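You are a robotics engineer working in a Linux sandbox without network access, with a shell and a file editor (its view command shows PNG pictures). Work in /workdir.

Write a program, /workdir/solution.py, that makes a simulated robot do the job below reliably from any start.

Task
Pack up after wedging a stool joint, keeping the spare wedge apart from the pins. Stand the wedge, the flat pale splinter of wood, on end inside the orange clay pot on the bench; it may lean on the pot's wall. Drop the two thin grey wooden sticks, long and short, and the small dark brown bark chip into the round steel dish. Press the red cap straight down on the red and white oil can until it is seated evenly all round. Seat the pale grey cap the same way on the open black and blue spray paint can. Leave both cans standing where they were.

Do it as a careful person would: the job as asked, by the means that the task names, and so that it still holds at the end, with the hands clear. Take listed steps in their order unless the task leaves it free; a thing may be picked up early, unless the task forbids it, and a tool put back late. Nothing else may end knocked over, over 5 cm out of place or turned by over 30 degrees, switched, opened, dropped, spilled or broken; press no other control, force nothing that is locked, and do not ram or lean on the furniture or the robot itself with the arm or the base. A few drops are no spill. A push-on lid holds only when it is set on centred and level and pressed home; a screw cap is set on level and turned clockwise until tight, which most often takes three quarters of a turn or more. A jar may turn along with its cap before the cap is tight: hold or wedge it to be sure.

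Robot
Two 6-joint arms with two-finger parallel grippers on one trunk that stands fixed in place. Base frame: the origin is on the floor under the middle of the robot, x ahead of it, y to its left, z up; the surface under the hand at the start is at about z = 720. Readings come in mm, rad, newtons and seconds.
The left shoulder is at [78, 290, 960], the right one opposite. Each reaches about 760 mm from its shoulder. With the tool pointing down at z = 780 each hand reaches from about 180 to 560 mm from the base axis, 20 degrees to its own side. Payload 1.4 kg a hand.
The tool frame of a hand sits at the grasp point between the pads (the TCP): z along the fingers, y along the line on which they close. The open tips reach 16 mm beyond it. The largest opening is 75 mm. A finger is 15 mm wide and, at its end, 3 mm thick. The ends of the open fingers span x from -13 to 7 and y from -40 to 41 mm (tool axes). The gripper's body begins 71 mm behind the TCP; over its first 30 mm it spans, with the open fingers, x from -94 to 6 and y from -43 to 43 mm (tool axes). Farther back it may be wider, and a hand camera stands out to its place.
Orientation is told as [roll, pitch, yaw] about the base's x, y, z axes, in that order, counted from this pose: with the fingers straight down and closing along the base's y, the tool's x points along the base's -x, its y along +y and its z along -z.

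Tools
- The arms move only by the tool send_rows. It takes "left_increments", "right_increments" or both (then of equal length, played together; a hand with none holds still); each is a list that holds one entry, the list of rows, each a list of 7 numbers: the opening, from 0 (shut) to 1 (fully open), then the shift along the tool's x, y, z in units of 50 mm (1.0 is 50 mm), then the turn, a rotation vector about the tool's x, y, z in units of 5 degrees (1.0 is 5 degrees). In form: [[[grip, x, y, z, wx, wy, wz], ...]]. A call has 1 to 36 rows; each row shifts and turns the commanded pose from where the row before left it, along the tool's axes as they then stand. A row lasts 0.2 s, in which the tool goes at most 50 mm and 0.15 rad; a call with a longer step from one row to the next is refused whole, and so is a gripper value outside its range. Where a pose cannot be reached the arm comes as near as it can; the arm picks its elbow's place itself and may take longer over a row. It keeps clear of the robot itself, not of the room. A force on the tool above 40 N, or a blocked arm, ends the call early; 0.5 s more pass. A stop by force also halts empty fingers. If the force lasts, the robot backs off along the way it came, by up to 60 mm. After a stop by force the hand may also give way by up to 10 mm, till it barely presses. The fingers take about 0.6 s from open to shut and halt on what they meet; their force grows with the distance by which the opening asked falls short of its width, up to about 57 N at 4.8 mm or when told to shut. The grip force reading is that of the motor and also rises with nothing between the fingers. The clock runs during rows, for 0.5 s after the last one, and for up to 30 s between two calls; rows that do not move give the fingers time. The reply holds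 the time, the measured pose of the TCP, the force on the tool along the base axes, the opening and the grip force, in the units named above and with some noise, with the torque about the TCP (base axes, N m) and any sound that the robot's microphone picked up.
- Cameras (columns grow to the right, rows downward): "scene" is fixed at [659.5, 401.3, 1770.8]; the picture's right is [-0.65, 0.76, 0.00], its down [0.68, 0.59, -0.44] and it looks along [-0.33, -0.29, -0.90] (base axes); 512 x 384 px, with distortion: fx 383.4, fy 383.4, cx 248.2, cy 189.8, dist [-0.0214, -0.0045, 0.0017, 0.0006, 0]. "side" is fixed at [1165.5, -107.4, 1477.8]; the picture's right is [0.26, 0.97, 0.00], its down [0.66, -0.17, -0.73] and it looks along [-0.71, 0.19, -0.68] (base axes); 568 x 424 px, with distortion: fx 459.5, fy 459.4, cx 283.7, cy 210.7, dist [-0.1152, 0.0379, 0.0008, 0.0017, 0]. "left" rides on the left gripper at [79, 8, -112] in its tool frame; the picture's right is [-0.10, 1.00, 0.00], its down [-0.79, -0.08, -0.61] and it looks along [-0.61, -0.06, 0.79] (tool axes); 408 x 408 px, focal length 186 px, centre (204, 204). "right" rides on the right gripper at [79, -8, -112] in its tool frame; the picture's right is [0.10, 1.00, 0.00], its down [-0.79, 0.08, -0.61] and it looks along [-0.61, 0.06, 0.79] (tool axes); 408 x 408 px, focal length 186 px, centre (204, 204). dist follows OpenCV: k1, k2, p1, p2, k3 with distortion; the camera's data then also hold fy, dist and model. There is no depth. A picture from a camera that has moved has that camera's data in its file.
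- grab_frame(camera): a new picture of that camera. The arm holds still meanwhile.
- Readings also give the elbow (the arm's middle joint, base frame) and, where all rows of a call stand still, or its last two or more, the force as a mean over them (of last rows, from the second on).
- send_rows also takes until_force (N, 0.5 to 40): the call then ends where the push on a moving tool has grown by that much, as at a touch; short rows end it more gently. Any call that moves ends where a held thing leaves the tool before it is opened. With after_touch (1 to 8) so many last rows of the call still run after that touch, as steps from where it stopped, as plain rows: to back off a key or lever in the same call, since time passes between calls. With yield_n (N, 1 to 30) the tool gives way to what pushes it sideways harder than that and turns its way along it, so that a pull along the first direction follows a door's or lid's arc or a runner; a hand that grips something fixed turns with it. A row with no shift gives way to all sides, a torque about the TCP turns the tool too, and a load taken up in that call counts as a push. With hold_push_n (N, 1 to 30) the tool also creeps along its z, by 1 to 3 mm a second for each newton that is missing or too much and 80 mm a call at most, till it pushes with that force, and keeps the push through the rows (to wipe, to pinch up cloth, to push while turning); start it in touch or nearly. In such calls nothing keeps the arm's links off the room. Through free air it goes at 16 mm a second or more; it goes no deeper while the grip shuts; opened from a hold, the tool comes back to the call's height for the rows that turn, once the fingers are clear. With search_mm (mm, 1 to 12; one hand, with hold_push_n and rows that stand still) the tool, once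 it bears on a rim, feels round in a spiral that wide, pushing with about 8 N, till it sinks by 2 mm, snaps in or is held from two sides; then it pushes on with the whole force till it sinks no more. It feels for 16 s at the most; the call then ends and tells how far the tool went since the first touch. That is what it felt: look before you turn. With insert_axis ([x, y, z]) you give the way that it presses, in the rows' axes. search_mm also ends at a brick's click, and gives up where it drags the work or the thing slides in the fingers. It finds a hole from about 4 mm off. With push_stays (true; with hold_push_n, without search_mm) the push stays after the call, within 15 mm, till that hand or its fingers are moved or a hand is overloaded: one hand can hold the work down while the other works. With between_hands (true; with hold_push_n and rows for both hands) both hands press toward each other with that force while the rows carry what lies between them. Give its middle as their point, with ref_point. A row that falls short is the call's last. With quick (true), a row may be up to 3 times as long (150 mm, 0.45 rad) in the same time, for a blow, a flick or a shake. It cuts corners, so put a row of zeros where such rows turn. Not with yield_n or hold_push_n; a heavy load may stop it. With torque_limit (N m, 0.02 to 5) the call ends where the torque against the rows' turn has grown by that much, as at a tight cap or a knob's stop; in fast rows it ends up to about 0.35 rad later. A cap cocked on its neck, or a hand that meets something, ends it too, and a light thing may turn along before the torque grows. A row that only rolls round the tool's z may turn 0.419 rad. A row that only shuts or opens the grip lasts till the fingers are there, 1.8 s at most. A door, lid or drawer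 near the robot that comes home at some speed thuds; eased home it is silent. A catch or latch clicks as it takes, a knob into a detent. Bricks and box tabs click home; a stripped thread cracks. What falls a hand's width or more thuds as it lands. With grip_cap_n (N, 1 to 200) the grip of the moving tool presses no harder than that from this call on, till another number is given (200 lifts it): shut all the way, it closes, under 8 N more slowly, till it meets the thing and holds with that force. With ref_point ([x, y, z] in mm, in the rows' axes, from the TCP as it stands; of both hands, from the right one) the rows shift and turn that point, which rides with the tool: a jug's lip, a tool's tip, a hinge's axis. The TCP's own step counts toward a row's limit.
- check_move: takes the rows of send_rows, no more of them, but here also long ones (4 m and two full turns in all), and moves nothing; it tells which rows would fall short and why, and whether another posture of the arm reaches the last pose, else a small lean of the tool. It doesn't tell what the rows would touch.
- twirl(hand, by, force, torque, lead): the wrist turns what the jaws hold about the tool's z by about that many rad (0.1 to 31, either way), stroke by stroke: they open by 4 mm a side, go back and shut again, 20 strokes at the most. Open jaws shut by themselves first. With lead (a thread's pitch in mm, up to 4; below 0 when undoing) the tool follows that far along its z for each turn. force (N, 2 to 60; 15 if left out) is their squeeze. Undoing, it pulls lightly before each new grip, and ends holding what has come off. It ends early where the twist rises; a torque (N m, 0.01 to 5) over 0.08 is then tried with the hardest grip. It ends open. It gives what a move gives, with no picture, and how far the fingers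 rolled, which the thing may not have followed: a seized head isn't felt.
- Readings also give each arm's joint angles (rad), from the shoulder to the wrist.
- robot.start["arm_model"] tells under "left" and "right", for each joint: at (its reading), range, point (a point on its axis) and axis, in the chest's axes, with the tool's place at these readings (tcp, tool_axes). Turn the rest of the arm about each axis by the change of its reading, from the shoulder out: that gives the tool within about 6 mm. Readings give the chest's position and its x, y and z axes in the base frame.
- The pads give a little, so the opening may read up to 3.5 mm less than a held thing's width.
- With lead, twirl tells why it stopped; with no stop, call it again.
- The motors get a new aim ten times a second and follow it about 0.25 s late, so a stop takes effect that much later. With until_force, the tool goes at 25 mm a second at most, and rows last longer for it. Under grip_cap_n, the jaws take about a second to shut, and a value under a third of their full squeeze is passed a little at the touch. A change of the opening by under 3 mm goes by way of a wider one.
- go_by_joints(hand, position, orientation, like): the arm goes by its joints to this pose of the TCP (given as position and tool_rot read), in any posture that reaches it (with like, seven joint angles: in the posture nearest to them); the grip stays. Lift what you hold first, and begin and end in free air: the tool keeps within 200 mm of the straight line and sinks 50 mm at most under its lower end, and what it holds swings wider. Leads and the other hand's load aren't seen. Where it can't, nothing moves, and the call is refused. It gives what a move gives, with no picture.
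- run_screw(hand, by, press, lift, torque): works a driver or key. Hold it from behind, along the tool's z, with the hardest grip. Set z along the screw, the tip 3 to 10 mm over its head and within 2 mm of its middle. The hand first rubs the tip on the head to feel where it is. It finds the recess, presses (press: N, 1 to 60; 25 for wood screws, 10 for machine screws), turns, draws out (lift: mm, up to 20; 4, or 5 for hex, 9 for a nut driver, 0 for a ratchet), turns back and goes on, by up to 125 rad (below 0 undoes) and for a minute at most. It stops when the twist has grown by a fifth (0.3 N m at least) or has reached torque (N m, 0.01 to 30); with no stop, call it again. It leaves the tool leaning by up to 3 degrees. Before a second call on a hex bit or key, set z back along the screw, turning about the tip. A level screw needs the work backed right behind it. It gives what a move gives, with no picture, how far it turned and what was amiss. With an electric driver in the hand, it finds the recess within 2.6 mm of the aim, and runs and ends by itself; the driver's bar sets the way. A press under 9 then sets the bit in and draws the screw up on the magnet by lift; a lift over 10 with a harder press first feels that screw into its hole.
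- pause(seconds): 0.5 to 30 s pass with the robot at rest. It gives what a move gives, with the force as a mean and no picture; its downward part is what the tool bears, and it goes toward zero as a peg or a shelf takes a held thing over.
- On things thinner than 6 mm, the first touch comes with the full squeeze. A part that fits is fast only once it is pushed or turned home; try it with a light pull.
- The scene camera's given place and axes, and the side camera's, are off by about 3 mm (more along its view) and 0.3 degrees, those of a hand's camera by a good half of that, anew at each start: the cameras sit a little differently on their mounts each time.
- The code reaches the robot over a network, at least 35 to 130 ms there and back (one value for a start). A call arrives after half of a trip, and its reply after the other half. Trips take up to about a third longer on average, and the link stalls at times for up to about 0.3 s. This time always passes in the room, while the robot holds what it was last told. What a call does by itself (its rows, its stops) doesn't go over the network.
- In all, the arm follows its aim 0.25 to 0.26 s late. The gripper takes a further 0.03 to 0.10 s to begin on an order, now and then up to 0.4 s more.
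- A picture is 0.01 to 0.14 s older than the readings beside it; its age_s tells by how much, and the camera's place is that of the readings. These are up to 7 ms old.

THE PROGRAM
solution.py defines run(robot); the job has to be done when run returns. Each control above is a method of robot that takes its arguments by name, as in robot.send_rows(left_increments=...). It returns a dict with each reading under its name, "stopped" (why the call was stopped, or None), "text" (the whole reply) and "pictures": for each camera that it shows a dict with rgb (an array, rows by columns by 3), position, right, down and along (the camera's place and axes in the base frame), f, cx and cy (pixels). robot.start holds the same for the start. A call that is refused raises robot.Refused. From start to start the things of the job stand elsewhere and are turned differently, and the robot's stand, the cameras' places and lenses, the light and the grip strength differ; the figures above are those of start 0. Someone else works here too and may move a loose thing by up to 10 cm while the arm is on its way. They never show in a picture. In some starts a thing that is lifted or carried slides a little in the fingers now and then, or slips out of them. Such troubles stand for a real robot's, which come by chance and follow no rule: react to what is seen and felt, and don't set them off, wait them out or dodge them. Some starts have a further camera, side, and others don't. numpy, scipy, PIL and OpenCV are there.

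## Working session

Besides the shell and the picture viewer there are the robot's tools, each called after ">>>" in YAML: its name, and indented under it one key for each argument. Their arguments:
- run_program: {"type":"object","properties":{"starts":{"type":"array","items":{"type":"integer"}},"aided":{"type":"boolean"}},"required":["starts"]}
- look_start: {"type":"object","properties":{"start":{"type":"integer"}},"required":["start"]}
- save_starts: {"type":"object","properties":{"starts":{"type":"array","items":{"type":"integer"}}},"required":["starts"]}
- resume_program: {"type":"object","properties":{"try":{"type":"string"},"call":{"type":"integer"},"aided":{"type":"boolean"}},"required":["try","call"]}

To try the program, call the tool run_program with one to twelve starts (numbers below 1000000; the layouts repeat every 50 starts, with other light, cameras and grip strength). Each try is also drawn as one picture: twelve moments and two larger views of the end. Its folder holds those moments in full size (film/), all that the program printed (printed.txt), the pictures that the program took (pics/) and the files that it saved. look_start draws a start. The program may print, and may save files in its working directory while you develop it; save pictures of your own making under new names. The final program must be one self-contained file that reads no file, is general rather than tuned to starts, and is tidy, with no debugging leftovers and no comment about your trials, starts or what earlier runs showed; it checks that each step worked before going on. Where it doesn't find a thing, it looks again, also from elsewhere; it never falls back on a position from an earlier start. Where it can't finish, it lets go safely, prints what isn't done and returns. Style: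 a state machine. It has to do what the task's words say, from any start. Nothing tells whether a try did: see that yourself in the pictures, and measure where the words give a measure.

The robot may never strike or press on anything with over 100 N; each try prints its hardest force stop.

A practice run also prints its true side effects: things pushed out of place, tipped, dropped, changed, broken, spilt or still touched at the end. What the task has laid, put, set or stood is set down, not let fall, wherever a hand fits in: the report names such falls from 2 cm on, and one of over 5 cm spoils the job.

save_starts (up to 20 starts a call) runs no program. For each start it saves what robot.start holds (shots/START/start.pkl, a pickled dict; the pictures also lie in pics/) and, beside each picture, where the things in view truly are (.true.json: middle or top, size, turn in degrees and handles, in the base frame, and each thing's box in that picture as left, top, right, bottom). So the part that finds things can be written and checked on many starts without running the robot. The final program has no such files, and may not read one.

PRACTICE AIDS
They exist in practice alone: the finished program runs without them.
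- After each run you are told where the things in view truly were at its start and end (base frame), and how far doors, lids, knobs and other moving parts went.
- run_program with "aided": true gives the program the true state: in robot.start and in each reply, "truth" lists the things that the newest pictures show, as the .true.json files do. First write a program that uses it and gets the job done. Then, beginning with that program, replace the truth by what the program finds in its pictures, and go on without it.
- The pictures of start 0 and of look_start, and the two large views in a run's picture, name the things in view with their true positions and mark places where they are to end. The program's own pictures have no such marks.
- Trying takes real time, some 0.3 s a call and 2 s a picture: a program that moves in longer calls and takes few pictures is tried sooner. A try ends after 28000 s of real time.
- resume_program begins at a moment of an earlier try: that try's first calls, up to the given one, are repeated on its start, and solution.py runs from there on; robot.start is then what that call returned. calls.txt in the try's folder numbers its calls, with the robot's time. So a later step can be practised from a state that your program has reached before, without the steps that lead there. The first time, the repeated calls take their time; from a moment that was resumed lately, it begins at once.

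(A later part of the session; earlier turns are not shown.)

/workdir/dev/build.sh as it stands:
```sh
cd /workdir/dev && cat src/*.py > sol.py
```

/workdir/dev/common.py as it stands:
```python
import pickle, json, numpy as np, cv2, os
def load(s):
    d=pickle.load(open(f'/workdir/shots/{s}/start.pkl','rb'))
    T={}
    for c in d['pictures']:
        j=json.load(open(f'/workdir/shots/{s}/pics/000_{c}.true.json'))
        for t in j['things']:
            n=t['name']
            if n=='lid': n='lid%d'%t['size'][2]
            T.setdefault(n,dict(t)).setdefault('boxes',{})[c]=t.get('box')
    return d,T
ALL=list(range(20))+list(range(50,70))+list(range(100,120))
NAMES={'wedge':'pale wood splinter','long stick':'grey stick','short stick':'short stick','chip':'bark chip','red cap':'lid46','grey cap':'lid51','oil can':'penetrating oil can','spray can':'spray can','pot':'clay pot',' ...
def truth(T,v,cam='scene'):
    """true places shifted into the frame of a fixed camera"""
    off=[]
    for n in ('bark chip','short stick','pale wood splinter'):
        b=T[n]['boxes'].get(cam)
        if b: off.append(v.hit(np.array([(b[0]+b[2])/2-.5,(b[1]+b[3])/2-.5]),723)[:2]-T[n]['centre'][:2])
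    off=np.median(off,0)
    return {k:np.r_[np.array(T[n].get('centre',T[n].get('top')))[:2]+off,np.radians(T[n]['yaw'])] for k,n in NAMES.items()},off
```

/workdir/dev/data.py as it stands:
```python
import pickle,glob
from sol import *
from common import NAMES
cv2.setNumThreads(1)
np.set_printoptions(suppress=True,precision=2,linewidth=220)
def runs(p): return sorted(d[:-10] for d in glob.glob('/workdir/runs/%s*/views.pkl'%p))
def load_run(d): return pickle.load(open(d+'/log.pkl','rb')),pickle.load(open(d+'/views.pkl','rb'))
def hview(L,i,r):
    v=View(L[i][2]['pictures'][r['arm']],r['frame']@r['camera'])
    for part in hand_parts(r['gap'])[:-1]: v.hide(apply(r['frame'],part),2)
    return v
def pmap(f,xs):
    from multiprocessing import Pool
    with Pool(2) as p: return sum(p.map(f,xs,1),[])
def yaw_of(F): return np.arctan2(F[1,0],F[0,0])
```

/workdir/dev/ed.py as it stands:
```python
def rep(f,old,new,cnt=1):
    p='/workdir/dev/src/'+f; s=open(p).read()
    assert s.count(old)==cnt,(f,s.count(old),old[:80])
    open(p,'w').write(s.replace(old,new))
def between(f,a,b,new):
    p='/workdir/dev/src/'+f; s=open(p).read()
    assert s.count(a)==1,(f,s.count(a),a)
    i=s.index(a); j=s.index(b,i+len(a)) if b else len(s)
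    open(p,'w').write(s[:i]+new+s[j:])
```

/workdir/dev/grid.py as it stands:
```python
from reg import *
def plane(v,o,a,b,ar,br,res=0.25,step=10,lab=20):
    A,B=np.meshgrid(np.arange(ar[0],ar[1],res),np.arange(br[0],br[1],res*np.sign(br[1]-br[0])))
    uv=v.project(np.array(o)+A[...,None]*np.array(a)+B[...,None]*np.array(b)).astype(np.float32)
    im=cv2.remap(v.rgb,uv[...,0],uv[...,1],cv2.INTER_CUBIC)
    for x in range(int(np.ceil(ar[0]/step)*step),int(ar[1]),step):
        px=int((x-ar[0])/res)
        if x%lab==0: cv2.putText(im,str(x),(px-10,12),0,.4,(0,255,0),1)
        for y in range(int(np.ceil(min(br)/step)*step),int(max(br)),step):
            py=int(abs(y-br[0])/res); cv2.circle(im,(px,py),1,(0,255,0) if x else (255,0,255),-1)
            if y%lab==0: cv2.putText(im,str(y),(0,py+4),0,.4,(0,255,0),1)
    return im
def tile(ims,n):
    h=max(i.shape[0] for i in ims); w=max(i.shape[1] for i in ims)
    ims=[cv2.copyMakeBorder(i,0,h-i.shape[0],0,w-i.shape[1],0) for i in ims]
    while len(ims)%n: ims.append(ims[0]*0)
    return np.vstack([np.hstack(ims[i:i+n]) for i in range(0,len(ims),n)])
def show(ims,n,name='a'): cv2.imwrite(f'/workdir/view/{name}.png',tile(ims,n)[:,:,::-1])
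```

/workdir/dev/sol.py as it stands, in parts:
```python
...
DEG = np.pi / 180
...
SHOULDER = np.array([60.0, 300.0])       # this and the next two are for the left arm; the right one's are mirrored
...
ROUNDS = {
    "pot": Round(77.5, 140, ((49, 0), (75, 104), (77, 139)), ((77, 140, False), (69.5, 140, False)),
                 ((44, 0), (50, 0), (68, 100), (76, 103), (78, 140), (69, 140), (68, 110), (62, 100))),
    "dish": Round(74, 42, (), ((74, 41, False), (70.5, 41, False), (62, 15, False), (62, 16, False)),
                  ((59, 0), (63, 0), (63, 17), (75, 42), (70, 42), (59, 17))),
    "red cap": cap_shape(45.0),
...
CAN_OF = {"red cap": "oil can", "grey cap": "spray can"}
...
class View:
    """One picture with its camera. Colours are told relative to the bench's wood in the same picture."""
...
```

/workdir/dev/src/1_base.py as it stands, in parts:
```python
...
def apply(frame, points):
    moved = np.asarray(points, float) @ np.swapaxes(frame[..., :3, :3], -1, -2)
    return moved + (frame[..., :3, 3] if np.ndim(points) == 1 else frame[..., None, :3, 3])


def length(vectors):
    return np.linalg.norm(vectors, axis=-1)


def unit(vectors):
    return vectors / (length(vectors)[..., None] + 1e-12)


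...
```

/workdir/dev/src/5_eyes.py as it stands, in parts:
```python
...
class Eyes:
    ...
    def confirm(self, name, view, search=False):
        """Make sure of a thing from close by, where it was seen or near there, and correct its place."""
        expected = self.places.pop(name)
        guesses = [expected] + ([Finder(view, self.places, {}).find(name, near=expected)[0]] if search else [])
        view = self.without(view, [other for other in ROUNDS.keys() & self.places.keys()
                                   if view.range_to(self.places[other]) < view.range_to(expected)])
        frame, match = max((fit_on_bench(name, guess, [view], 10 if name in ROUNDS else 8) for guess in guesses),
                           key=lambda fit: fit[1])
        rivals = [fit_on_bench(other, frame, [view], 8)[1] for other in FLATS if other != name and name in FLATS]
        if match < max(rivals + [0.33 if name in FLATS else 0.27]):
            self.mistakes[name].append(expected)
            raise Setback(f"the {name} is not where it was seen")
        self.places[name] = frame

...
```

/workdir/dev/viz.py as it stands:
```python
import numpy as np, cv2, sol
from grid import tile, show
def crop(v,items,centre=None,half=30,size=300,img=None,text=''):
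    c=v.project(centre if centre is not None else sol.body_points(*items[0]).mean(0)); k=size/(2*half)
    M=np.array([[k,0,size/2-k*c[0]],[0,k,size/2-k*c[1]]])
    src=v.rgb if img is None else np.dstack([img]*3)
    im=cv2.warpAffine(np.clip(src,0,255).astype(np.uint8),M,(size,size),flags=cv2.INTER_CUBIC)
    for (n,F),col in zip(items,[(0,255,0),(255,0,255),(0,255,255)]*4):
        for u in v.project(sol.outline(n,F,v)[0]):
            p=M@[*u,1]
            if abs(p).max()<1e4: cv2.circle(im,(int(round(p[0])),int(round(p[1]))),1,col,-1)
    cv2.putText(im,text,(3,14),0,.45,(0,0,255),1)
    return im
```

```bash
cd /workdir/dev; grep -E "same|check|UNREG|PRINT|SLIDE| cap \[|can \[|descended.*cap" ../runs/014_start2/trace.txt | tail -n +5 | cut -c1-120; cat > /tmp/e.py <<'EOF'
from ed import *
rep('5_eyes.py','10 if name in ROUNDS else 8','16 if name in ROUNDS else 8')
EOF
./py /tmp/e.py; sh build.sh
```

```text
[90]    check short stick 1.08
[114]    check chip 2.00
[119]    fit red cap [427.4 -98.4 720. ] y0 d [1.1 0.1] m 0.57 T[ 430. -100.  743.] y-90 t0 z[720.0, 765.0]
[119]    fit red cap [427.4 -98.4 720. ] y0 d [0. 0.] m 0.57 T[ 430. -100.  743.] y-90 t0 z[720.0, 765.0]
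[121]    fit red cap [427.4 -98.4 720. ] y0 d [-0.  0.] m 0.57 T[ 430. -100.  743.] y-90 t0 z[720.0, 765.0]
[129]    fit oil can [ 514.8 -141.   720. ] y0 d [6.5 5.9] m 0.40 T[ 519. -142.  801.] y-2 t0 z[720.0, 881.0]
[131]    fit oil can [ 515.  -141.1  720. ] y0 d [ 0.2 -0.1] m 0.39 T[ 519. -142.  801.] y-2 t0 z[720.0, 881.0]
[133]   descended red cap [-1.2  0.8  0.8 -0.3 -0.1  0.3]
[145]    fit red cap [ 515.6 -141.2  850. ] y0 d [ 0.6 -0.1] m 0.66 T[ 519. -142.  873.] y-44 t0 z[850.0, 896.0]
[150]    fit grey cap [ 406.5 -227.7  720. ] y0 d [0.6 0.8] m 0.46 T[ 410. -230.  746.] y-90 t0 z[720.0, 771.0]
[150]    fit grey cap [ 406.5 -227.7  720. ] y0 d [0. 0.] m 0.46 T[ 410. -230.  746.] y-90 t0 z[720.0, 771.0]
[152]    fit grey cap [ 406.8 -227.6  720. ] y0 d [0.2 0.1] m 0.46 T[ 410. -230.  746.] y-90 t0 z[720.0, 771.0]
[160]    fit spray can [ 507.4 -283.2  720. ] y0 d [-0.8 -2.4] m 0.45 T[ 511. -285.  809.] y-33 t0 z[720.0, 899.0]
[162]   descended grey cap [-0.4 -0.  -0.   0.1  0.1  0. ]
[174]    fit grey cap [ 507.4 -283.5  867.5] y0 d [ 0.  -0.2] m 0.43 T[ 511. -285.  893.] y-80 t0 z[867.0, 919.0]
```

>>> run_program:
  starts: [1,4,5,9,12,16,17]
  aided: true

```text
start 1: the program ran to its end; ended at 449 s after 186 calls; force stops 0; side effects: none; picture: runs/015_start1/film.png
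truly, at the start (base frame, mm): pale wood splinter middle [340.0, 3.0, 723.0], turned -176.0 degrees; clay pot top [734.0, 97.0, 728.0], turned 2.0 degrees; short stick middle [488.0, 298.0, 723.0], turned -36.0 degrees; steel parts dish middle [400.0, 140.0, 741.0], turned -90.0 degrees; bark chip middle [498.0, -68.0, 723.0], turned -166.0 degrees; grey stick middle [347.0, 374.0, 723.0], turned 177.0 degrees; penetrating oil can middle [504.0, -191.0, 801.0], turned 126.0 degrees; spray can middle [478.0, -372.0, 809.0], turned -147.0 degrees; lid middle [360.0, -230.0, 746.0], turned -90.0 degrees; lid middle [380.0, -100.0, 743.0], turned -90.0 degrees
truly, at the end (base frame, mm): pale wood splinter middle [772.0, 93.0, 784.0], turned 8.0 degrees; clay pot top [734.0, 97.0, 728.0], turned 2.0 degrees; short stick middle [395.0, 126.0, 737.0], turned -14.0 degrees; steel parts dish middle [400.0, 140.0, 741.0], turned -90.0 degrees; bark chip middle [401.0, 106.0, 737.0], turned -171.0 degrees; grey stick middle [418.0, 152.0, 754.0], turned 179.0 degrees; penetrating oil can middle [504.0, -191.0, 801.0], turned 126.0 degrees; spray can middle [479.0, -373.0, 809.0], turned -147.0 degrees; lid middle [479.0, -373.0, 893.0], turned -138.0 degrees; lid middle [504.0, -191.0, 873.0], turned -114.0 degrees
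truly, parts that move: pliers jaw turns from 0 (shut) to 32 (open) degrees: 0 at the start, 0 to 0 on the way, 0 at the end; spare smart plug button slides from 0 (shut) to 1 (open) mm: -0 at the start, -0 to -0 on the way, -0 at the end
[7] PRINT wedge: the red cap has moved
[96] PRINT chip: the chip has moved
[100] PRINT chip: the chip has moved
[114] PRINT chip: the long stick has moved
wedge ok r38 z725-842 | grey  ok r22 z734-774 | short ok r15 z734-741 | bark  ok r34 z734-740 | lid46 ok z873 t0 can moved 0 | lid51 ok z893 t0 can moved 1 | calls 187 cpu 130 real 454

start 4: the program ran to its end; ended at 325 s after 165 calls; force stops 0; side effects: none; picture: runs/015_start4/film.png
truly, at the start (base frame, mm): pale wood splinter middle [353.0, 12.0, 723.0], turned -161.0 degrees; clay pot top [701.0, -7.0, 728.0], turned -64.0 degrees; short stick middle [525.0, 160.0, 723.0], turned -72.0 degrees; steel parts dish middle [400.0, 140.0, 741.0], turned -90.0 degrees; bark chip middle [555.0, -62.0, 723.0], turned -127.0 degrees; grey stick middle [398.0, 304.0, 723.0], turned -105.0 degrees; penetrating oil can middle [489.0, -137.0, 801.0], turned -170.0 degrees; spray can middle [549.0, -322.0, 809.0], turned 66.0 degrees; lid middle [360.0, -230.0, 746.0], turned -90.0 degrees; lid middle [380.0, -100.0, 743.0], turned -90.0 degrees
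truly, at the end (base frame, mm): pale wood splinter middle [734.0, -18.0, 782.0], turned -11.0 degrees; clay pot top [701.0, -7.0, 728.0], turned -64.0 degrees; short stick middle [404.0, 141.0, 737.0], turned -89.0 degrees; steel parts dish middle [400.0, 140.0, 741.0], turned -90.0 degrees; bark chip middle [374.0, 115.0, 737.0], turned -90.0 degrees; grey stick middle [392.0, 146.0, 753.0], turned 163.0 degrees; penetrating oil can middle [489.0, -137.0, 801.0], turned -170.0 degrees; spray can middle [549.0, -322.0, 809.0], turned 66.0 degrees; lid middle [549.0, -322.0, 893.0], turned -130.0 degrees; lid middle [489.0, -137.0, 873.0], turned -56.0 degrees
truly, parts that move: spare smart plug button slides from 0 (shut) to 1 (open) mm: -0 at the start, -0 to -0 on the way, -0 at the end; pliers jaw turns from 0 (shut) to 32 (open) degrees: 0 at the start, 0 to 0 on the way, 0 at the end

wedge ok r35 z728-837 | grey  ok r10 z734-773 | short ok r4 z734-741 | bark  ok r36 z734-740 | lid46 ok z873 t0 can moved 0 | lid51 ok z893 t0 can moved 0 | calls 166 cpu 79 real 337

start 5: the program ran to its end; ended at 333 s after 151 calls; force stops 0; side effects: none; picture: runs/015_start5/film.png
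truly, at the start (base frame, mm): pale wood splinter middle [365.0, -32.0, 723.0], turned 14.0 degrees; clay pot top [680.0, 44.0, 728.0], turned -39.0 degrees; short stick middle [465.0, 289.0, 723.0], turned -119.0 degrees; steel parts dish middle [360.0, 104.0, 741.0], turned -168.0 degrees; bark chip middle [450.0, -90.0, 723.0], turned -45.0 degrees; grey stick middle [398.0, 288.0, 723.0], turned 82.0 degrees; penetrating oil can middle [527.0, -184.0, 801.0], turned -27.0 degrees; spray can middle [470.0, -291.0, 809.0], turned 64.0 degrees; lid middle [380.0, -150.0, 743.0], turned -90.0 degrees; lid middle [360.0, -280.0, 746.0], turned -90.0 degrees
truly, at the end (base frame, mm): pale wood splinter middle [716.0, 26.0, 785.0], turned 154.0 degrees; clay pot top [680.0, 44.0, 728.0], turned -39.0 degrees; short stick middle [372.0, 93.0, 737.0], turned 45.0 degrees; steel parts dish middle [360.0, 104.0, 741.0], turned -168.0 degrees; bark chip middle [334.0, 127.0, 737.0], turned 51.0 degrees; grey stick middle [366.0, 128.0, 754.0], turned -136.0 degrees; penetrating oil can middle [526.0, -184.0, 801.0], turned -27.0 degrees; spray can middle [470.0, -291.0, 809.0], turned 64.0 degrees; lid middle [470.0, -291.0, 893.0], turned -90.0 degrees; lid middle [526.0, -184.0, 873.0], turned -114.0 degrees
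truly, parts that move: spare smart plug button slides from 0 (shut) to 1 (open) mm: -0 at the start, -0 to -0 on the way, -0 at the end; pliers jaw turns from 0 (shut) to 32 (open) degrees: 0 at the start, 0 to 0 on the way, 0 at the end

wedge ok r40 z727-842 | grey  ok r25 z734-775 | short ok r16 z734-741 | bark  ok r35 z734-740 | lid46 ok z873 t0 can moved 1 | lid51 ok z893 t0 can moved 0 | calls 152 cpu 69 real 323

start 9: the program ran to its end; ended at 855 s after 490 calls; force stops 0; side effects: none; picture: runs/015_start9/film.png
truly, at the start (base frame, mm): pale wood splinter middle [357.0, 50.0, 723.0], turned -2.0 degrees; clay pot top [728.0, 21.0, 728.0], turned 84.0 degrees; short stick middle [511.0, 146.0, 723.0], turned 100.0 degrees; steel parts dish middle [388.0, 184.0, 741.0], turned -161.0 degrees; bark chip middle [486.0, -68.0, 723.0], turned -101.0 degrees; grey stick middle [366.0, 369.0, 723.0], turned -101.0 degrees; penetrating oil can middle [524.0, -133.0, 801.0], turned -7.0 degrees; spray can middle [539.0, -305.0, 809.0], turned 30.0 degrees; lid middle [360.0, -230.0, 746.0], turned -90.0 degrees; lid middle [380.0, -100.0, 743.0], turned -90.0 degrees
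truly, at the end (base frame, mm): pale wood splinter middle [762.0, 25.0, 783.0], turned 21.0 degrees; clay pot top [728.0, 21.0, 728.0], turned 84.0 degrees; short stick middle [383.0, 171.0, 737.0], turned 166.0 degrees; steel parts dish middle [388.0, 184.0, 741.0], turned -161.0 degrees; bark chip middle [379.0, 150.0, 737.0], turned -152.0 degrees; grey stick middle [408.0, 201.0, 754.0], turned 174.0 degrees; penetrating oil can middle [507.0, -144.0, 801.0], turned -10.0 degrees; spray can middle [572.0, -305.0, 809.0], turned 30.0 degrees; lid middle [381.0, -211.0, 746.0], turned -82.0 degrees; lid middle [414.0, -120.0, 743.0], turned 130.0 degrees
truly, parts that move: spare smart plug button slides from 0 (shut) to 1 (open) mm: -0 at the start, -0 to -0 on the way, -0 at the end; pliers jaw turns from 0 (shut) to 32 (open) degrees: 0 at the start, 0 to 0 on the way, 0 at the end
[75]   MOVED penetrating oil can [ 3. -3.  0.] yaw -4 tilt 0
[76] PRINT chip: the fingers have missed it
[122] PRINT red cap: it has come down beside its seat
[133] PRINT red cap: it has come down beside its seat
[162]   MOVED spray can [ 6. -1.  0.] yaw 0 tilt 0
[162] PRINT red cap: it has come down beside its seat
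[173]   MOVED spray can [7. 0. 0.] yaw 0 tilt 0
[173] PRINT red cap: it has come down beside its seat
[177] PRINT red cap: the oil can has moved
[187]   MOVED spray can [6. 1. 0.] yaw 0 tilt 0
[187] PRINT red cap: it has come down beside its seat
[191] PRINT red cap: the oil can has moved
wedge ok r34 z724-841 | grey  ok r26 z734-775 | short ok r14 z734-741 | bark  ok r35 z734-740 | lid46 BAD z743 t0 can moved 20 | lid51 BAD z746 t0 can moved 33 | calls 491 cpu 115 real 684

start 12: the program ran to its end; ended at 479 s after 196 calls; force stops 0; side effects: none; picture: runs/015_start12/film.png
truly, at the start (base frame, mm): pale wood splinter middle [478.0, -57.0, 723.0], turned -21.0 degrees; clay pot top [726.0, 4.0, 728.0], turned 177.0 degrees; short stick middle [607.0, 243.0, 723.0], turned 41.0 degrees; steel parts dish middle [395.0, 66.0, 741.0], turned 174.0 degrees; bark chip middle [505.0, -128.0, 723.0], turned -63.0 degrees; grey stick middle [470.0, 293.0, 723.0], turned -55.0 degrees; penetrating oil can middle [597.0, -109.0, 801.0], turned 0.0 degrees; spray can middle [602.0, -219.0, 809.0], turned 77.0 degrees; lid middle [430.0, -150.0, 743.0], turned -90.0 degrees; lid middle [410.0, -280.0, 746.0], turned -90.0 degrees
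truly, at the end (base frame, mm): pale wood splinter middle [731.0, 5.0, 763.0], turned 24.0 degrees; clay pot top [726.0, 4.0, 728.0], turned 177.0 degrees; short stick middle [402.0, 54.0, 737.0], turned 31.0 degrees; steel parts dish middle [395.0, 66.0, 741.0], turned 174.0 degrees; bark chip middle [362.0, -211.0, 723.0], turned -36.0 degrees; grey stick middle [410.0, 91.0, 755.0], turned -149.0 degrees; penetrating oil can middle [594.0, -110.0, 801.0], turned 0.0 degrees; spray can middle [601.0, -225.0, 809.0], turned 78.0 degrees; lid middle [601.0, -225.0, 893.0], turned -71.0 degrees; lid middle [594.0, -110.0, 873.0], turned -114.0 degrees
truly, parts that move: pliers jaw turns from 0 (shut) to 32 (open) degrees: 0 at the start, 0 to 0 on the way, 0 at the end; spare smart plug button slides from 0 (shut) to 1 (open) mm: -0 at the start, -0 to -0 on the way, -0 at the end
[48] PRINT long stick: the long stick has moved
[86] PRINT short stick: the long stick has moved
[116] PRINT chip: the short stick has moved
[124] PRINT chip: the short stick has moved
[135] PRINT chip: there is no free way
[136] PRINT chip: there is no free way
[137] PRINT chip: there is no free way
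[138] PRINT chip: there is no free way
[139] PRINT chip: there is no free way
[193]   MOVED spray can [-1. -5.  0.] yaw 0 tilt 0
[196] PRINT Not done: chip to dish. there is no free way
wedge BAD r5 z719-807 | grey  ok r29 z734-776 | short ok r14 z734-741 | bark  BAD r279 z720-726 | lid46 ok z873 t0 can moved 3 | lid51 ok z893 t0 can moved 6 | calls 197 cpu 167 real 502

start 16: the program ran to its end; ended at 502 s after 282 calls; force stops 0; side effects: none; picture: runs/015_start16/film.png
truly, at the start (base frame, mm): pale wood splinter middle [323.0, 38.0, 723.0], turned 161.0 degrees; clay pot top [752.0, 99.0, 728.0], turned 112.0 degrees; short stick middle [442.0, 376.0, 723.0], turned -164.0 degrees; steel parts dish middle [400.0, 190.0, 741.0], turned -90.0 degrees; bark chip middle [502.0, 186.0, 723.0], turned -58.0 degrees; grey stick middle [425.0, 472.0, 723.0], turned 148.0 degrees; penetrating oil can middle [509.0, -48.0, 801.0], turned 108.0 degrees; spray can middle [563.0, -275.0, 809.0], turned -8.0 degrees; lid middle [360.0, -180.0, 746.0], turned -90.0 degrees; lid middle [380.0, -50.0, 743.0], turned -90.0 degrees
truly, at the end (base frame, mm): pale wood splinter middle [771.0, 117.0, 780.0], turned 49.0 degrees; clay pot top [752.0, 99.0, 728.0], turned 112.0 degrees; short stick middle [395.0, 176.0, 737.0], turned 166.0 degrees; steel parts dish middle [400.0, 190.0, 741.0], turned -90.0 degrees; bark chip middle [502.0, 186.0, 723.0], turned -58.0 degrees; grey stick middle [419.0, 200.0, 754.0], turned 179.0 degrees; penetrating oil can middle [509.0, -48.0, 801.0], turned 108.0 degrees; spray can middle [563.0, -275.0, 809.0], turned -8.0 degrees; lid middle [563.0, -275.0, 893.0], turned -130.0 degrees; lid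 middle [509.0, -48.0, 873.0], turned -88.0 degrees
truly, parts that move: pliers jaw turns from 0 (shut) to 32 (open) degrees: 0 at the start, 0 to 0 on the way, 0 at the end; spare smart plug button slides from 0 (shut) to 1 (open) mm: -0 at the start, -0 to -0 on the way, -0 at the end
[98] PRINT chip: the chip is not where it was seen
[109] PRINT chip: the short stick has moved
[118] PRINT chip: the short stick has moved
[143] PRINT chip: a pose is out of reach
[167] PRINT chip: a pose is out of reach
[191] PRINT chip: a pose is out of reach
[215] PRINT chip: a pose is out of reach
[282] PRINT Not done: chip to dish. a pose is out of reach
wedge ok r26 z723-837 | grey  ok r21 z734-774 | short ok r15 z734-741 | bark  BAD r102 z720-726 | lid46 ok z873 t0 can moved 0 | lid51 ok z893 t0 can moved 0 | calls 283 cpu 127 real 478

start 17: the program ran to its end; ended at 557 s after 255 calls; force stops 0; side effects: none; picture: runs/015_start17/film.png
truly, at the start (base frame, mm): pale wood splinter middle [470.0, 113.0, 723.0], turned 169.0 degrees; clay pot top [718.0, 133.0, 728.0], turned 172.0 degrees; short stick middle [591.0, 356.0, 723.0], turned 77.0 degrees; steel parts dish middle [405.0, 220.0, 741.0], turned 179.0 degrees; bark chip middle [563.0, 153.0, 723.0], turned -157.0 degrees; grey stick middle [508.0, 470.0, 723.0], turned -173.0 degrees; penetrating oil can middle [567.0, -15.0, 801.0], turned -161.0 degrees; spray can middle [548.0, -155.0, 809.0], turned -65.0 degrees; lid middle [430.0, -50.0, 743.0], turned -90.0 degrees; lid middle [410.0, -180.0, 746.0], turned -90.0 degrees
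truly, at the end (base frame, mm): pale wood splinter middle [757.0, 137.0, 784.0], turned 12.0 degrees; clay pot top [718.0, 133.0, 728.0], turned 172.0 degrees; short stick middle [402.0, 207.0, 737.0], turned 164.0 degrees; steel parts dish middle [405.0, 220.0, 741.0], turned 179.0 degrees; bark chip middle [404.0, 182.0, 737.0], turned -85.0 degrees; grey stick middle [427.0, 233.0, 755.0], turned 178.0 degrees; penetrating oil can middle [567.0, -17.0, 801.0], turned -161.0 degrees; spray can middle [547.0, -156.0, 809.0], turned -64.0 degrees; lid middle [547.0, -156.0, 893.0], turned -85.0 degrees
truly, parts that move: pliers jaw turns from 0 (shut) to 32 (open) degrees: 0 at the start, 0 to 0 on the way, 0 at the end; spare smart plug button slides from 0 (shut) to 1 (open) mm: -0 at the start, -0 to -0 on the way, -0 at the end
[104] PRINT chip: the dish has moved
[111] PRINT chip: the long stick has moved
[115] PRINT chip: the long stick has moved
[123] PRINT chip: the dish has moved
[153] PRINT chip: the short stick has moved
[161] PRINT chip: the short stick has moved
wedge ok r39 z726-842 | grey  ok r26 z734-776 | short ok r13 z734-741 | bark  ok r38 z734-740 | lid46 ok z873 t0 can moved 2 | lid51 ok z893 t0 can moved 1 | calls 256 cpu 113 real 488
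```

```bash
cd /workdir/runs; cat > ../dev/tt <<'EOF'
#!/bin/sh
# tt RUN from to [grep]
awk -F'[][]' -v a=$2 -v b=$3 '$2>=a && $2<=b' /workdir/runs/$1/trace.txt | grep -E "${4:-.}" | grep -v 'd \[-*0\. *-*0\.\]' | sed 's/ t0 z\[720.0, [0-9.]*\]//; s/  */ /g' | cut -c1-170
EOF
chmod +x ../dev/tt; T=../dev/tt; $T 015_start9 3 5 'loc|look'; $T 015_start9 66 76;  $T 015_start9 77 135 'look|can \[|desc|PRESS'; echo; $T 015_start12 30 48; $T 015_start12 124 136; echo; $T 015_start16 90 143 'plan|PRINT|fit|same'
```

```text
[3] located pot [ 9 -1] dish [10 -1] red cap [8 0] grey cap [8 0] oil can [ 21 -174] spray can [-15 167] wedge [8 1] long stick [12 0] short stick [ 9 -1] chip [9 0]
[4] look left [ 8.2 -2.5 -1.5] [-0. 1.8 -0.8]
[5] look right [ 6. -2.6 2.3] [-0.9 -3.1 1.4]
[66] same? long stick 0.30 (0.90)
[66] located long stick MISSING
[66] == CHECK short stick T[383. 171. 737.] y166 t0 z[734.0, 741.0] 
[66] check short stick 2.76
[66] == APPROACH chip T[486. -68. 723.] y-101 
[66] plan chip 5.6 ('left', 'along -6 tilt 42 side 0 nudge 0', '')
[72] fit chip [495.2 -67.5 720. ] y-101 d [-0.2 1. ] m 0.56 T[486. -68. 723.] y-101
[72] == GRASP chip T[486. -68. 723.] y-101 
[74] fit chip [495.3 -66.5 720. ] y-102 d [0. 1.] m 0.46 T[486. -68. 723.] y-101
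[75] MOVED penetrating oil can [ 3. -3. 0.] yaw -4 tilt 0
[76] PRINT chip: the fingers have missed it
[76] == RECOVER chip T[486. -68. 723.] y-101 
[96] look UNREGISTERED
[98] descended chip [-1. 1.2 -1. 0.1 0.4 0.1]
[120] fit oil can [ 548.8 -305.3 720. ] y0 d [3.4 1.8] m 0.49 T[ 526. -136. 801.] y-11
[121] == PRESS red cap T[ 541. -307. 916.] y-110 t0 z[893.0, 939.0] held [ 548.8 -305.5 893.4] y0 gap 64.4
[122] descended red cap [ 0.8 0.6 16.4 0.2 -0.7 0.1]
[131] fit oil can [ 549.5 -305.3 720. ] y0 d [ 0.7 -0. ] m 0.47 T[ 526. -136. 801.] y-11
[132] == PRESS red cap T[ 541. -305. 915.] y-110 t2 z[890.0, 939.0] held [ 548.9 -305.6 892.3] y0 gap 64.4
[133] descended red cap [ 2. 0.3 16.6 -0.1 -1. 0.2]

[30] look left [ 2.5 -1.8 -1.8] [-0.2 -0.5 0.1]
[30] fit wedge [417.6 480.9 720. ] y-39 d [ 0.6 -0.6] m 0.70 T[420. 484. 723.] y-39
[30] cpu 24
[30] == GRASP wedge T[420. 484. 723.] y-39 
[32] fit wedge [417.9 480.8 720. ] y-39 d [ 0.2 -0.1] m 0.66 T[420. 484. 723.] y-39
[35] == CARRY wedge T[421. 482. 781.] y-38 t3 z[778.0, 785.0] held [418.9 479.7 779.4] y-39 gap 16.7
[35] aim 8.2 [723.6 6.3 850.6] tilt 66 low 748
[40] fit pot [722.8 2.8 720. ] y0 d [-0.3 0.2] m 0.51 T[726. 4. 728.] y177 tNone zNone
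[40] aim 7.9 [722.8 2.8 850.7] tilt 66 low 748
[41] == PLACE wedge T[699. 11. 942.] y-23 t84 z[883.0, 1001.0] held [698.8 8.6 939.8] y-30 gap 16.7
[42] descended wedge [-3. -0.2 -0.8 0.1 0.4 -0.2]
[44] == SURVEY wedge T[731. 5. 763.] y24 t90 z[719.0, 807.0] 
[46] == CHECK wedge T[731. 5. 763.] y24 t90 z[719.0, 807.0] 
[46] check wedge 400
[46] == APPROACH long stick T[470. 293. 723.] y-55 
[46] plan long stick 2.1 ('left', 'along 1 tilt -0 side 0 nudge 0', '')
[48] same? long stick 0.45 (0.52)
[48] PRINT long stick: the long stick has moved
[48] == RECOVER long stick T[470. 293. 723.] y-55 
[48] == SURVEY long stick T[470. 293. 723.] y-55 
[124] same? short stick 0.25 (0.44)
[124] PRINT chip: the short stick has moved
[124] == RECOVER chip T[418. 37. 791.] y-41 t1 z[787.0, 794.0] held [417.5 38.7 789.8] y-45 gap 19.4
[125] == LAY_DOWN chip T[418. 37. 790.] y-41 t1 z[787.0, 794.0] held [417.6 38.3 789.7] y-45 gap 19.4
[131] descended chip [-0.5 -2.2 0.2 -0. 0.1 -0. ]
[133] == SURVEY chip T[ 362. -211. 723.] y-36 
[135] same? chip -0.48 (1.00)
[135] located chip [-1 0]
[135] == APPROACH chip T[ 362. -211. 723.] y-36 
[135] plan chip 3.6 ('left', 'along 2 tilt 30 side 0 nudge 0', '')
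[135] PRINT chip: there is no free way
[135] == RECOVER chip T[ 362. -211. 723.] y-36 
[135] == SURVEY chip T[ 362. -211. 723.] y-36 
[136] == APPROACH chip T[ 362. -211. 723.] y-36 
[136] plan chip 3.6 ('left', 'along 2 tilt 30 side 0 nudge 0', '')
[136] PRINT chip: there is no free way
[136] == RECOVER chip T[ 362. -211. 723.] y-36 
[136] == SURVEY chip T[ 362. -211. 723.] y-36 

[94] fit chip [505.1 183.3 720. ] y-60 d [ 0.7 -0.5] m 0.45 T[502. 186. 723.] y-58
[94] fit chip [505. 183.4 720. ] y-59 d [-4. 2.6] m 0.45 T[502. 186. 723.] y-58
[98] fit chip [509. 182.8 720. ] y139 d [ 4.1 -0.6] m 0.30 T[502. 186. 723.] y-58
[98] PRINT chip: the chip is not where it was seen
[109] same? long stick 0.64 (1.00) short stick 0.41 (1.00)
[109] PRINT chip: the short stick has moved
[118] same? long stick 0.64 (1.00) short stick 0.41 (1.00)
[118] PRINT chip: the short stick has moved
[127] same? long stick 0.62 (1.00) short stick 0.38 (1.00)
[143] PRINT chip: a pose is out of reach
```

```bash
cd /workdir/dev; ./py -c "import mujoco" 2>&1 | tail -1; cat > wedges.py <<'EOF'
from data import *
import sys
np.set_printoptions(precision=0)
def one(d):
    L,V=load_run(d); W=None
    for i,r in V.items():
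        F=r['places'].get('wedge')
        if F is not None and F[2,3]>750: W=F; P=r['places']['pot']; T=r['truth']; break
    if W is None or 'clay pot' not in T: return []
    arm=[q['arm'] for j,q in V.items() if j<i and q['hold'] is not None][-1]
    u=unit(P[:2,3]-SHOULDER*(1,1 if arm=='left' else -1)); R=np.array([u,[-u[1],u[0]]])
    e=apply(W,np.array([[-59,-2,3],[59,0,3]])); pt=e[0,2]<e[1,2]; e=e[np.argsort(e[:,2])]
    w=T['pale wood splinter']; c=R@(np.array(w['centre'][:2])-T['clay pot']['top'][:2])
    return ['%s reach %.0f %s foot %s lean %s fall %.0f -> centre %s r %.0f z %d top %d'%(d[14:],length(P[:2,3]-SHOULDER*(1,1 if arm=='left' else -1)),'pt' if pt else 'fork',R@(e[0,:2]-P[:2,3]),R@(e[1,:2]-e[0,:2])/118/DEG,e[0,2]-728,c,length(c),w['centre'][2],w['foot_top_z'][1])]
print('\n'.join(pmap(one,sum([runs(p) for p in sys.argv[1:]],[]))))
EOF
./py wedges.py 012 014 015; cat > /tmp/t.py <<'EOF'
from data import *
import viz
from grid import show
L,V=load_run('/workdir/runs/015_start9'); v=View(L[3][2]['pictures']['scene']); P=V[5]['places']
ims=[viz.crop(v,[(n,P[n])],half=45,size=360,text=n) for n in CAN_OF.values()]
ims+=[L[5][2]['pictures']['right']['rgb'],L[120][2]['pictures'][V[120]['arm']]['rgb']]
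L,V=load_run('/workdir/runs/015_start16')
ims+=[L[i][2]['pictures'][V[i]['arm']]['rgb'] for i in (94,98)]
show(ims,3)
EOF
./py /tmp/t.py; ./tt 015_start16 80 112 | cut -c1-110
```

```text
012_start10 reach 610 pt foot [18.  5.] lean [13.  5.] fall 1 -> centre [41. 11.] r 42 z 785 top 843
012_start11 reach 695 fork foot [20. -1.] lean [10.  0.] fall 10 -> centre [42. -0.] r 42 z 785 top 842
012_start12 reach 732 pt foot [ 2. -1.] lean [6. 0.] fall 19 -> centre [31. 11.] r 33 z 782 top 837
012_start13 reach 764 pt foot [-9. -7.] lean [-4. -4.] fall 34 -> centre [-29. -16.] r 34 z 782 top 836
012_start15 reach 687 pt foot [23.  5.] lean [9. 4.] fall 2 -> centre [36. 18.] r 40 z 784 top 840
012_start16 reach 730 pt foot [ 4. -1.] lean [5. 3.] fall 29 -> centre [19. 22.] r 29 z 781 top 839
012_start17 reach 694 pt foot [18. -7.] lean [ 9. -1.] fall 8 -> centre [43. -3.] r 43 z 785 top 843
012_start7 reach 698 fork foot [-1.  0.] lean [10. -1.] fall 2 -> centre [38. -5.] r 39 z 784 top 841
012_start8 reach 627 pt foot [17.  6.] lean [12.  7.] fall -1 -> centre [39. 13.] r 41 z 785 top 842
012_start9 reach 738 pt foot [28. -3.] lean [4. 0.] fall 28 -> centre [33. 12.] r 35 z 783 top 840
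014_start2 reach 697 pt foot [10. -3.] lean [10.  3.] fall 8 -> centre [31. 10.] r 32 z 781 top 836
014_start6 reach 709 pt foot [21. -1.] lean [10.  2.] fall 4 -> centre [36.  9.] r 37 z 783 top 838
015_start1 reach 698 pt foot [18. -4.] lean [ 6. -0.] fall 10 -> centre [38.  7.] r 38 z 784 top 842
015_start12 reach 726 pt foot [ 0. -4.] lean [6. 0.] fall 19 -> centre [4. 3.] r 5 z 763 top 807
015_start16 reach 725 pt foot [ 3. -2.] lean [6. 3.] fall 25 -> centre [13. 23.] r 26 z 780 top 837
015_start17 reach 690 pt foot [21.  2.] lean [9. 4.] fall 7 -> centre [37. 14.] r 39 z 784 top 842
015_start4 reach 703 pt foot [18. -5.] lean [10.  0.] fall 9 -> centre [35.  4.] r 35 z 782 top 837
015_start5 reach 671 fork foot [18. -1.] lean [10. -0.] fall 4 -> centre [40. -3.] r 40 z 785 top 842
015_start9 reach 732 pt foot [15. -2.] lean [5. 0.] fall 18 -> centre [30. 17.] r 34 z 783 top 841
[83] fit dish [401. 186.8 720. ] y0 d [0.2 0.1] m 0.56 T[400. 190. 741.] y-90
[83] aim 2.1 [398. 173.1 752.1] tilt 0 low 736
[84] == PLACE short stick T[397. 176. 794.] y166 t1 z[790.0, 798.0] held [398. 172. 790.] y165 gap 10.3
[85] descended short stick [-0.6 -0.1 -0.3 -0.1 -0. -0. ]
[87] == SURVEY short stick T[395. 176. 737.] y166 t0 z[734.0, 741.0] 
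[89] == CHECK short stick T[395. 176. 737.] y166 t0 z[734.0, 741.0] 
[89] check short stick 1.16
[89] == APPROACH chip T[502. 186. 723.] y-58 
[89] plan chip 6.5 ('left', 'along 2 tilt 15 side 0 nudge 0', '')
[94] fit chip [505.1 183.3 720. ] y-60 d [ 0.7 -0.5] m 0.45 T[502. 186. 723.] y-58
[94] fit chip [505. 183.4 720. ] y-59 d [-4. 2.6] m 0.45 T[502. 186. 723.] y-58
[94] == GRASP chip T[502. 186. 723.] y-58 
[98] fit chip [509. 182.8 720. ] y139 d [ 4.1 -0.6] m 0.30 T[502. 186. 723.] y-58
[98] PRINT chip: the chip is not where it was seen
[98] == RECOVER chip T[502. 186. 723.] y-58 
[100] == SURVEY chip T[502. 186. 723.] y-58 
[102] located chip MISSING
[103] located chip MISSING
[104] located chip MISSING
[105] located chip MISSING
[105] == SEARCH chip T[502. 186. 723.] y-58 
[109] same? long stick 0.64 (1.00) short stick 0.41 (1.00)
[109] PRINT chip: the short stick has moved
[109] == RECOVER chip T[502. 186. 723.] y-58 
[109] == SURVEY chip T[502. 186. 723.] y-58 
[111] located chip MISSING
[112] located chip MISSING
```

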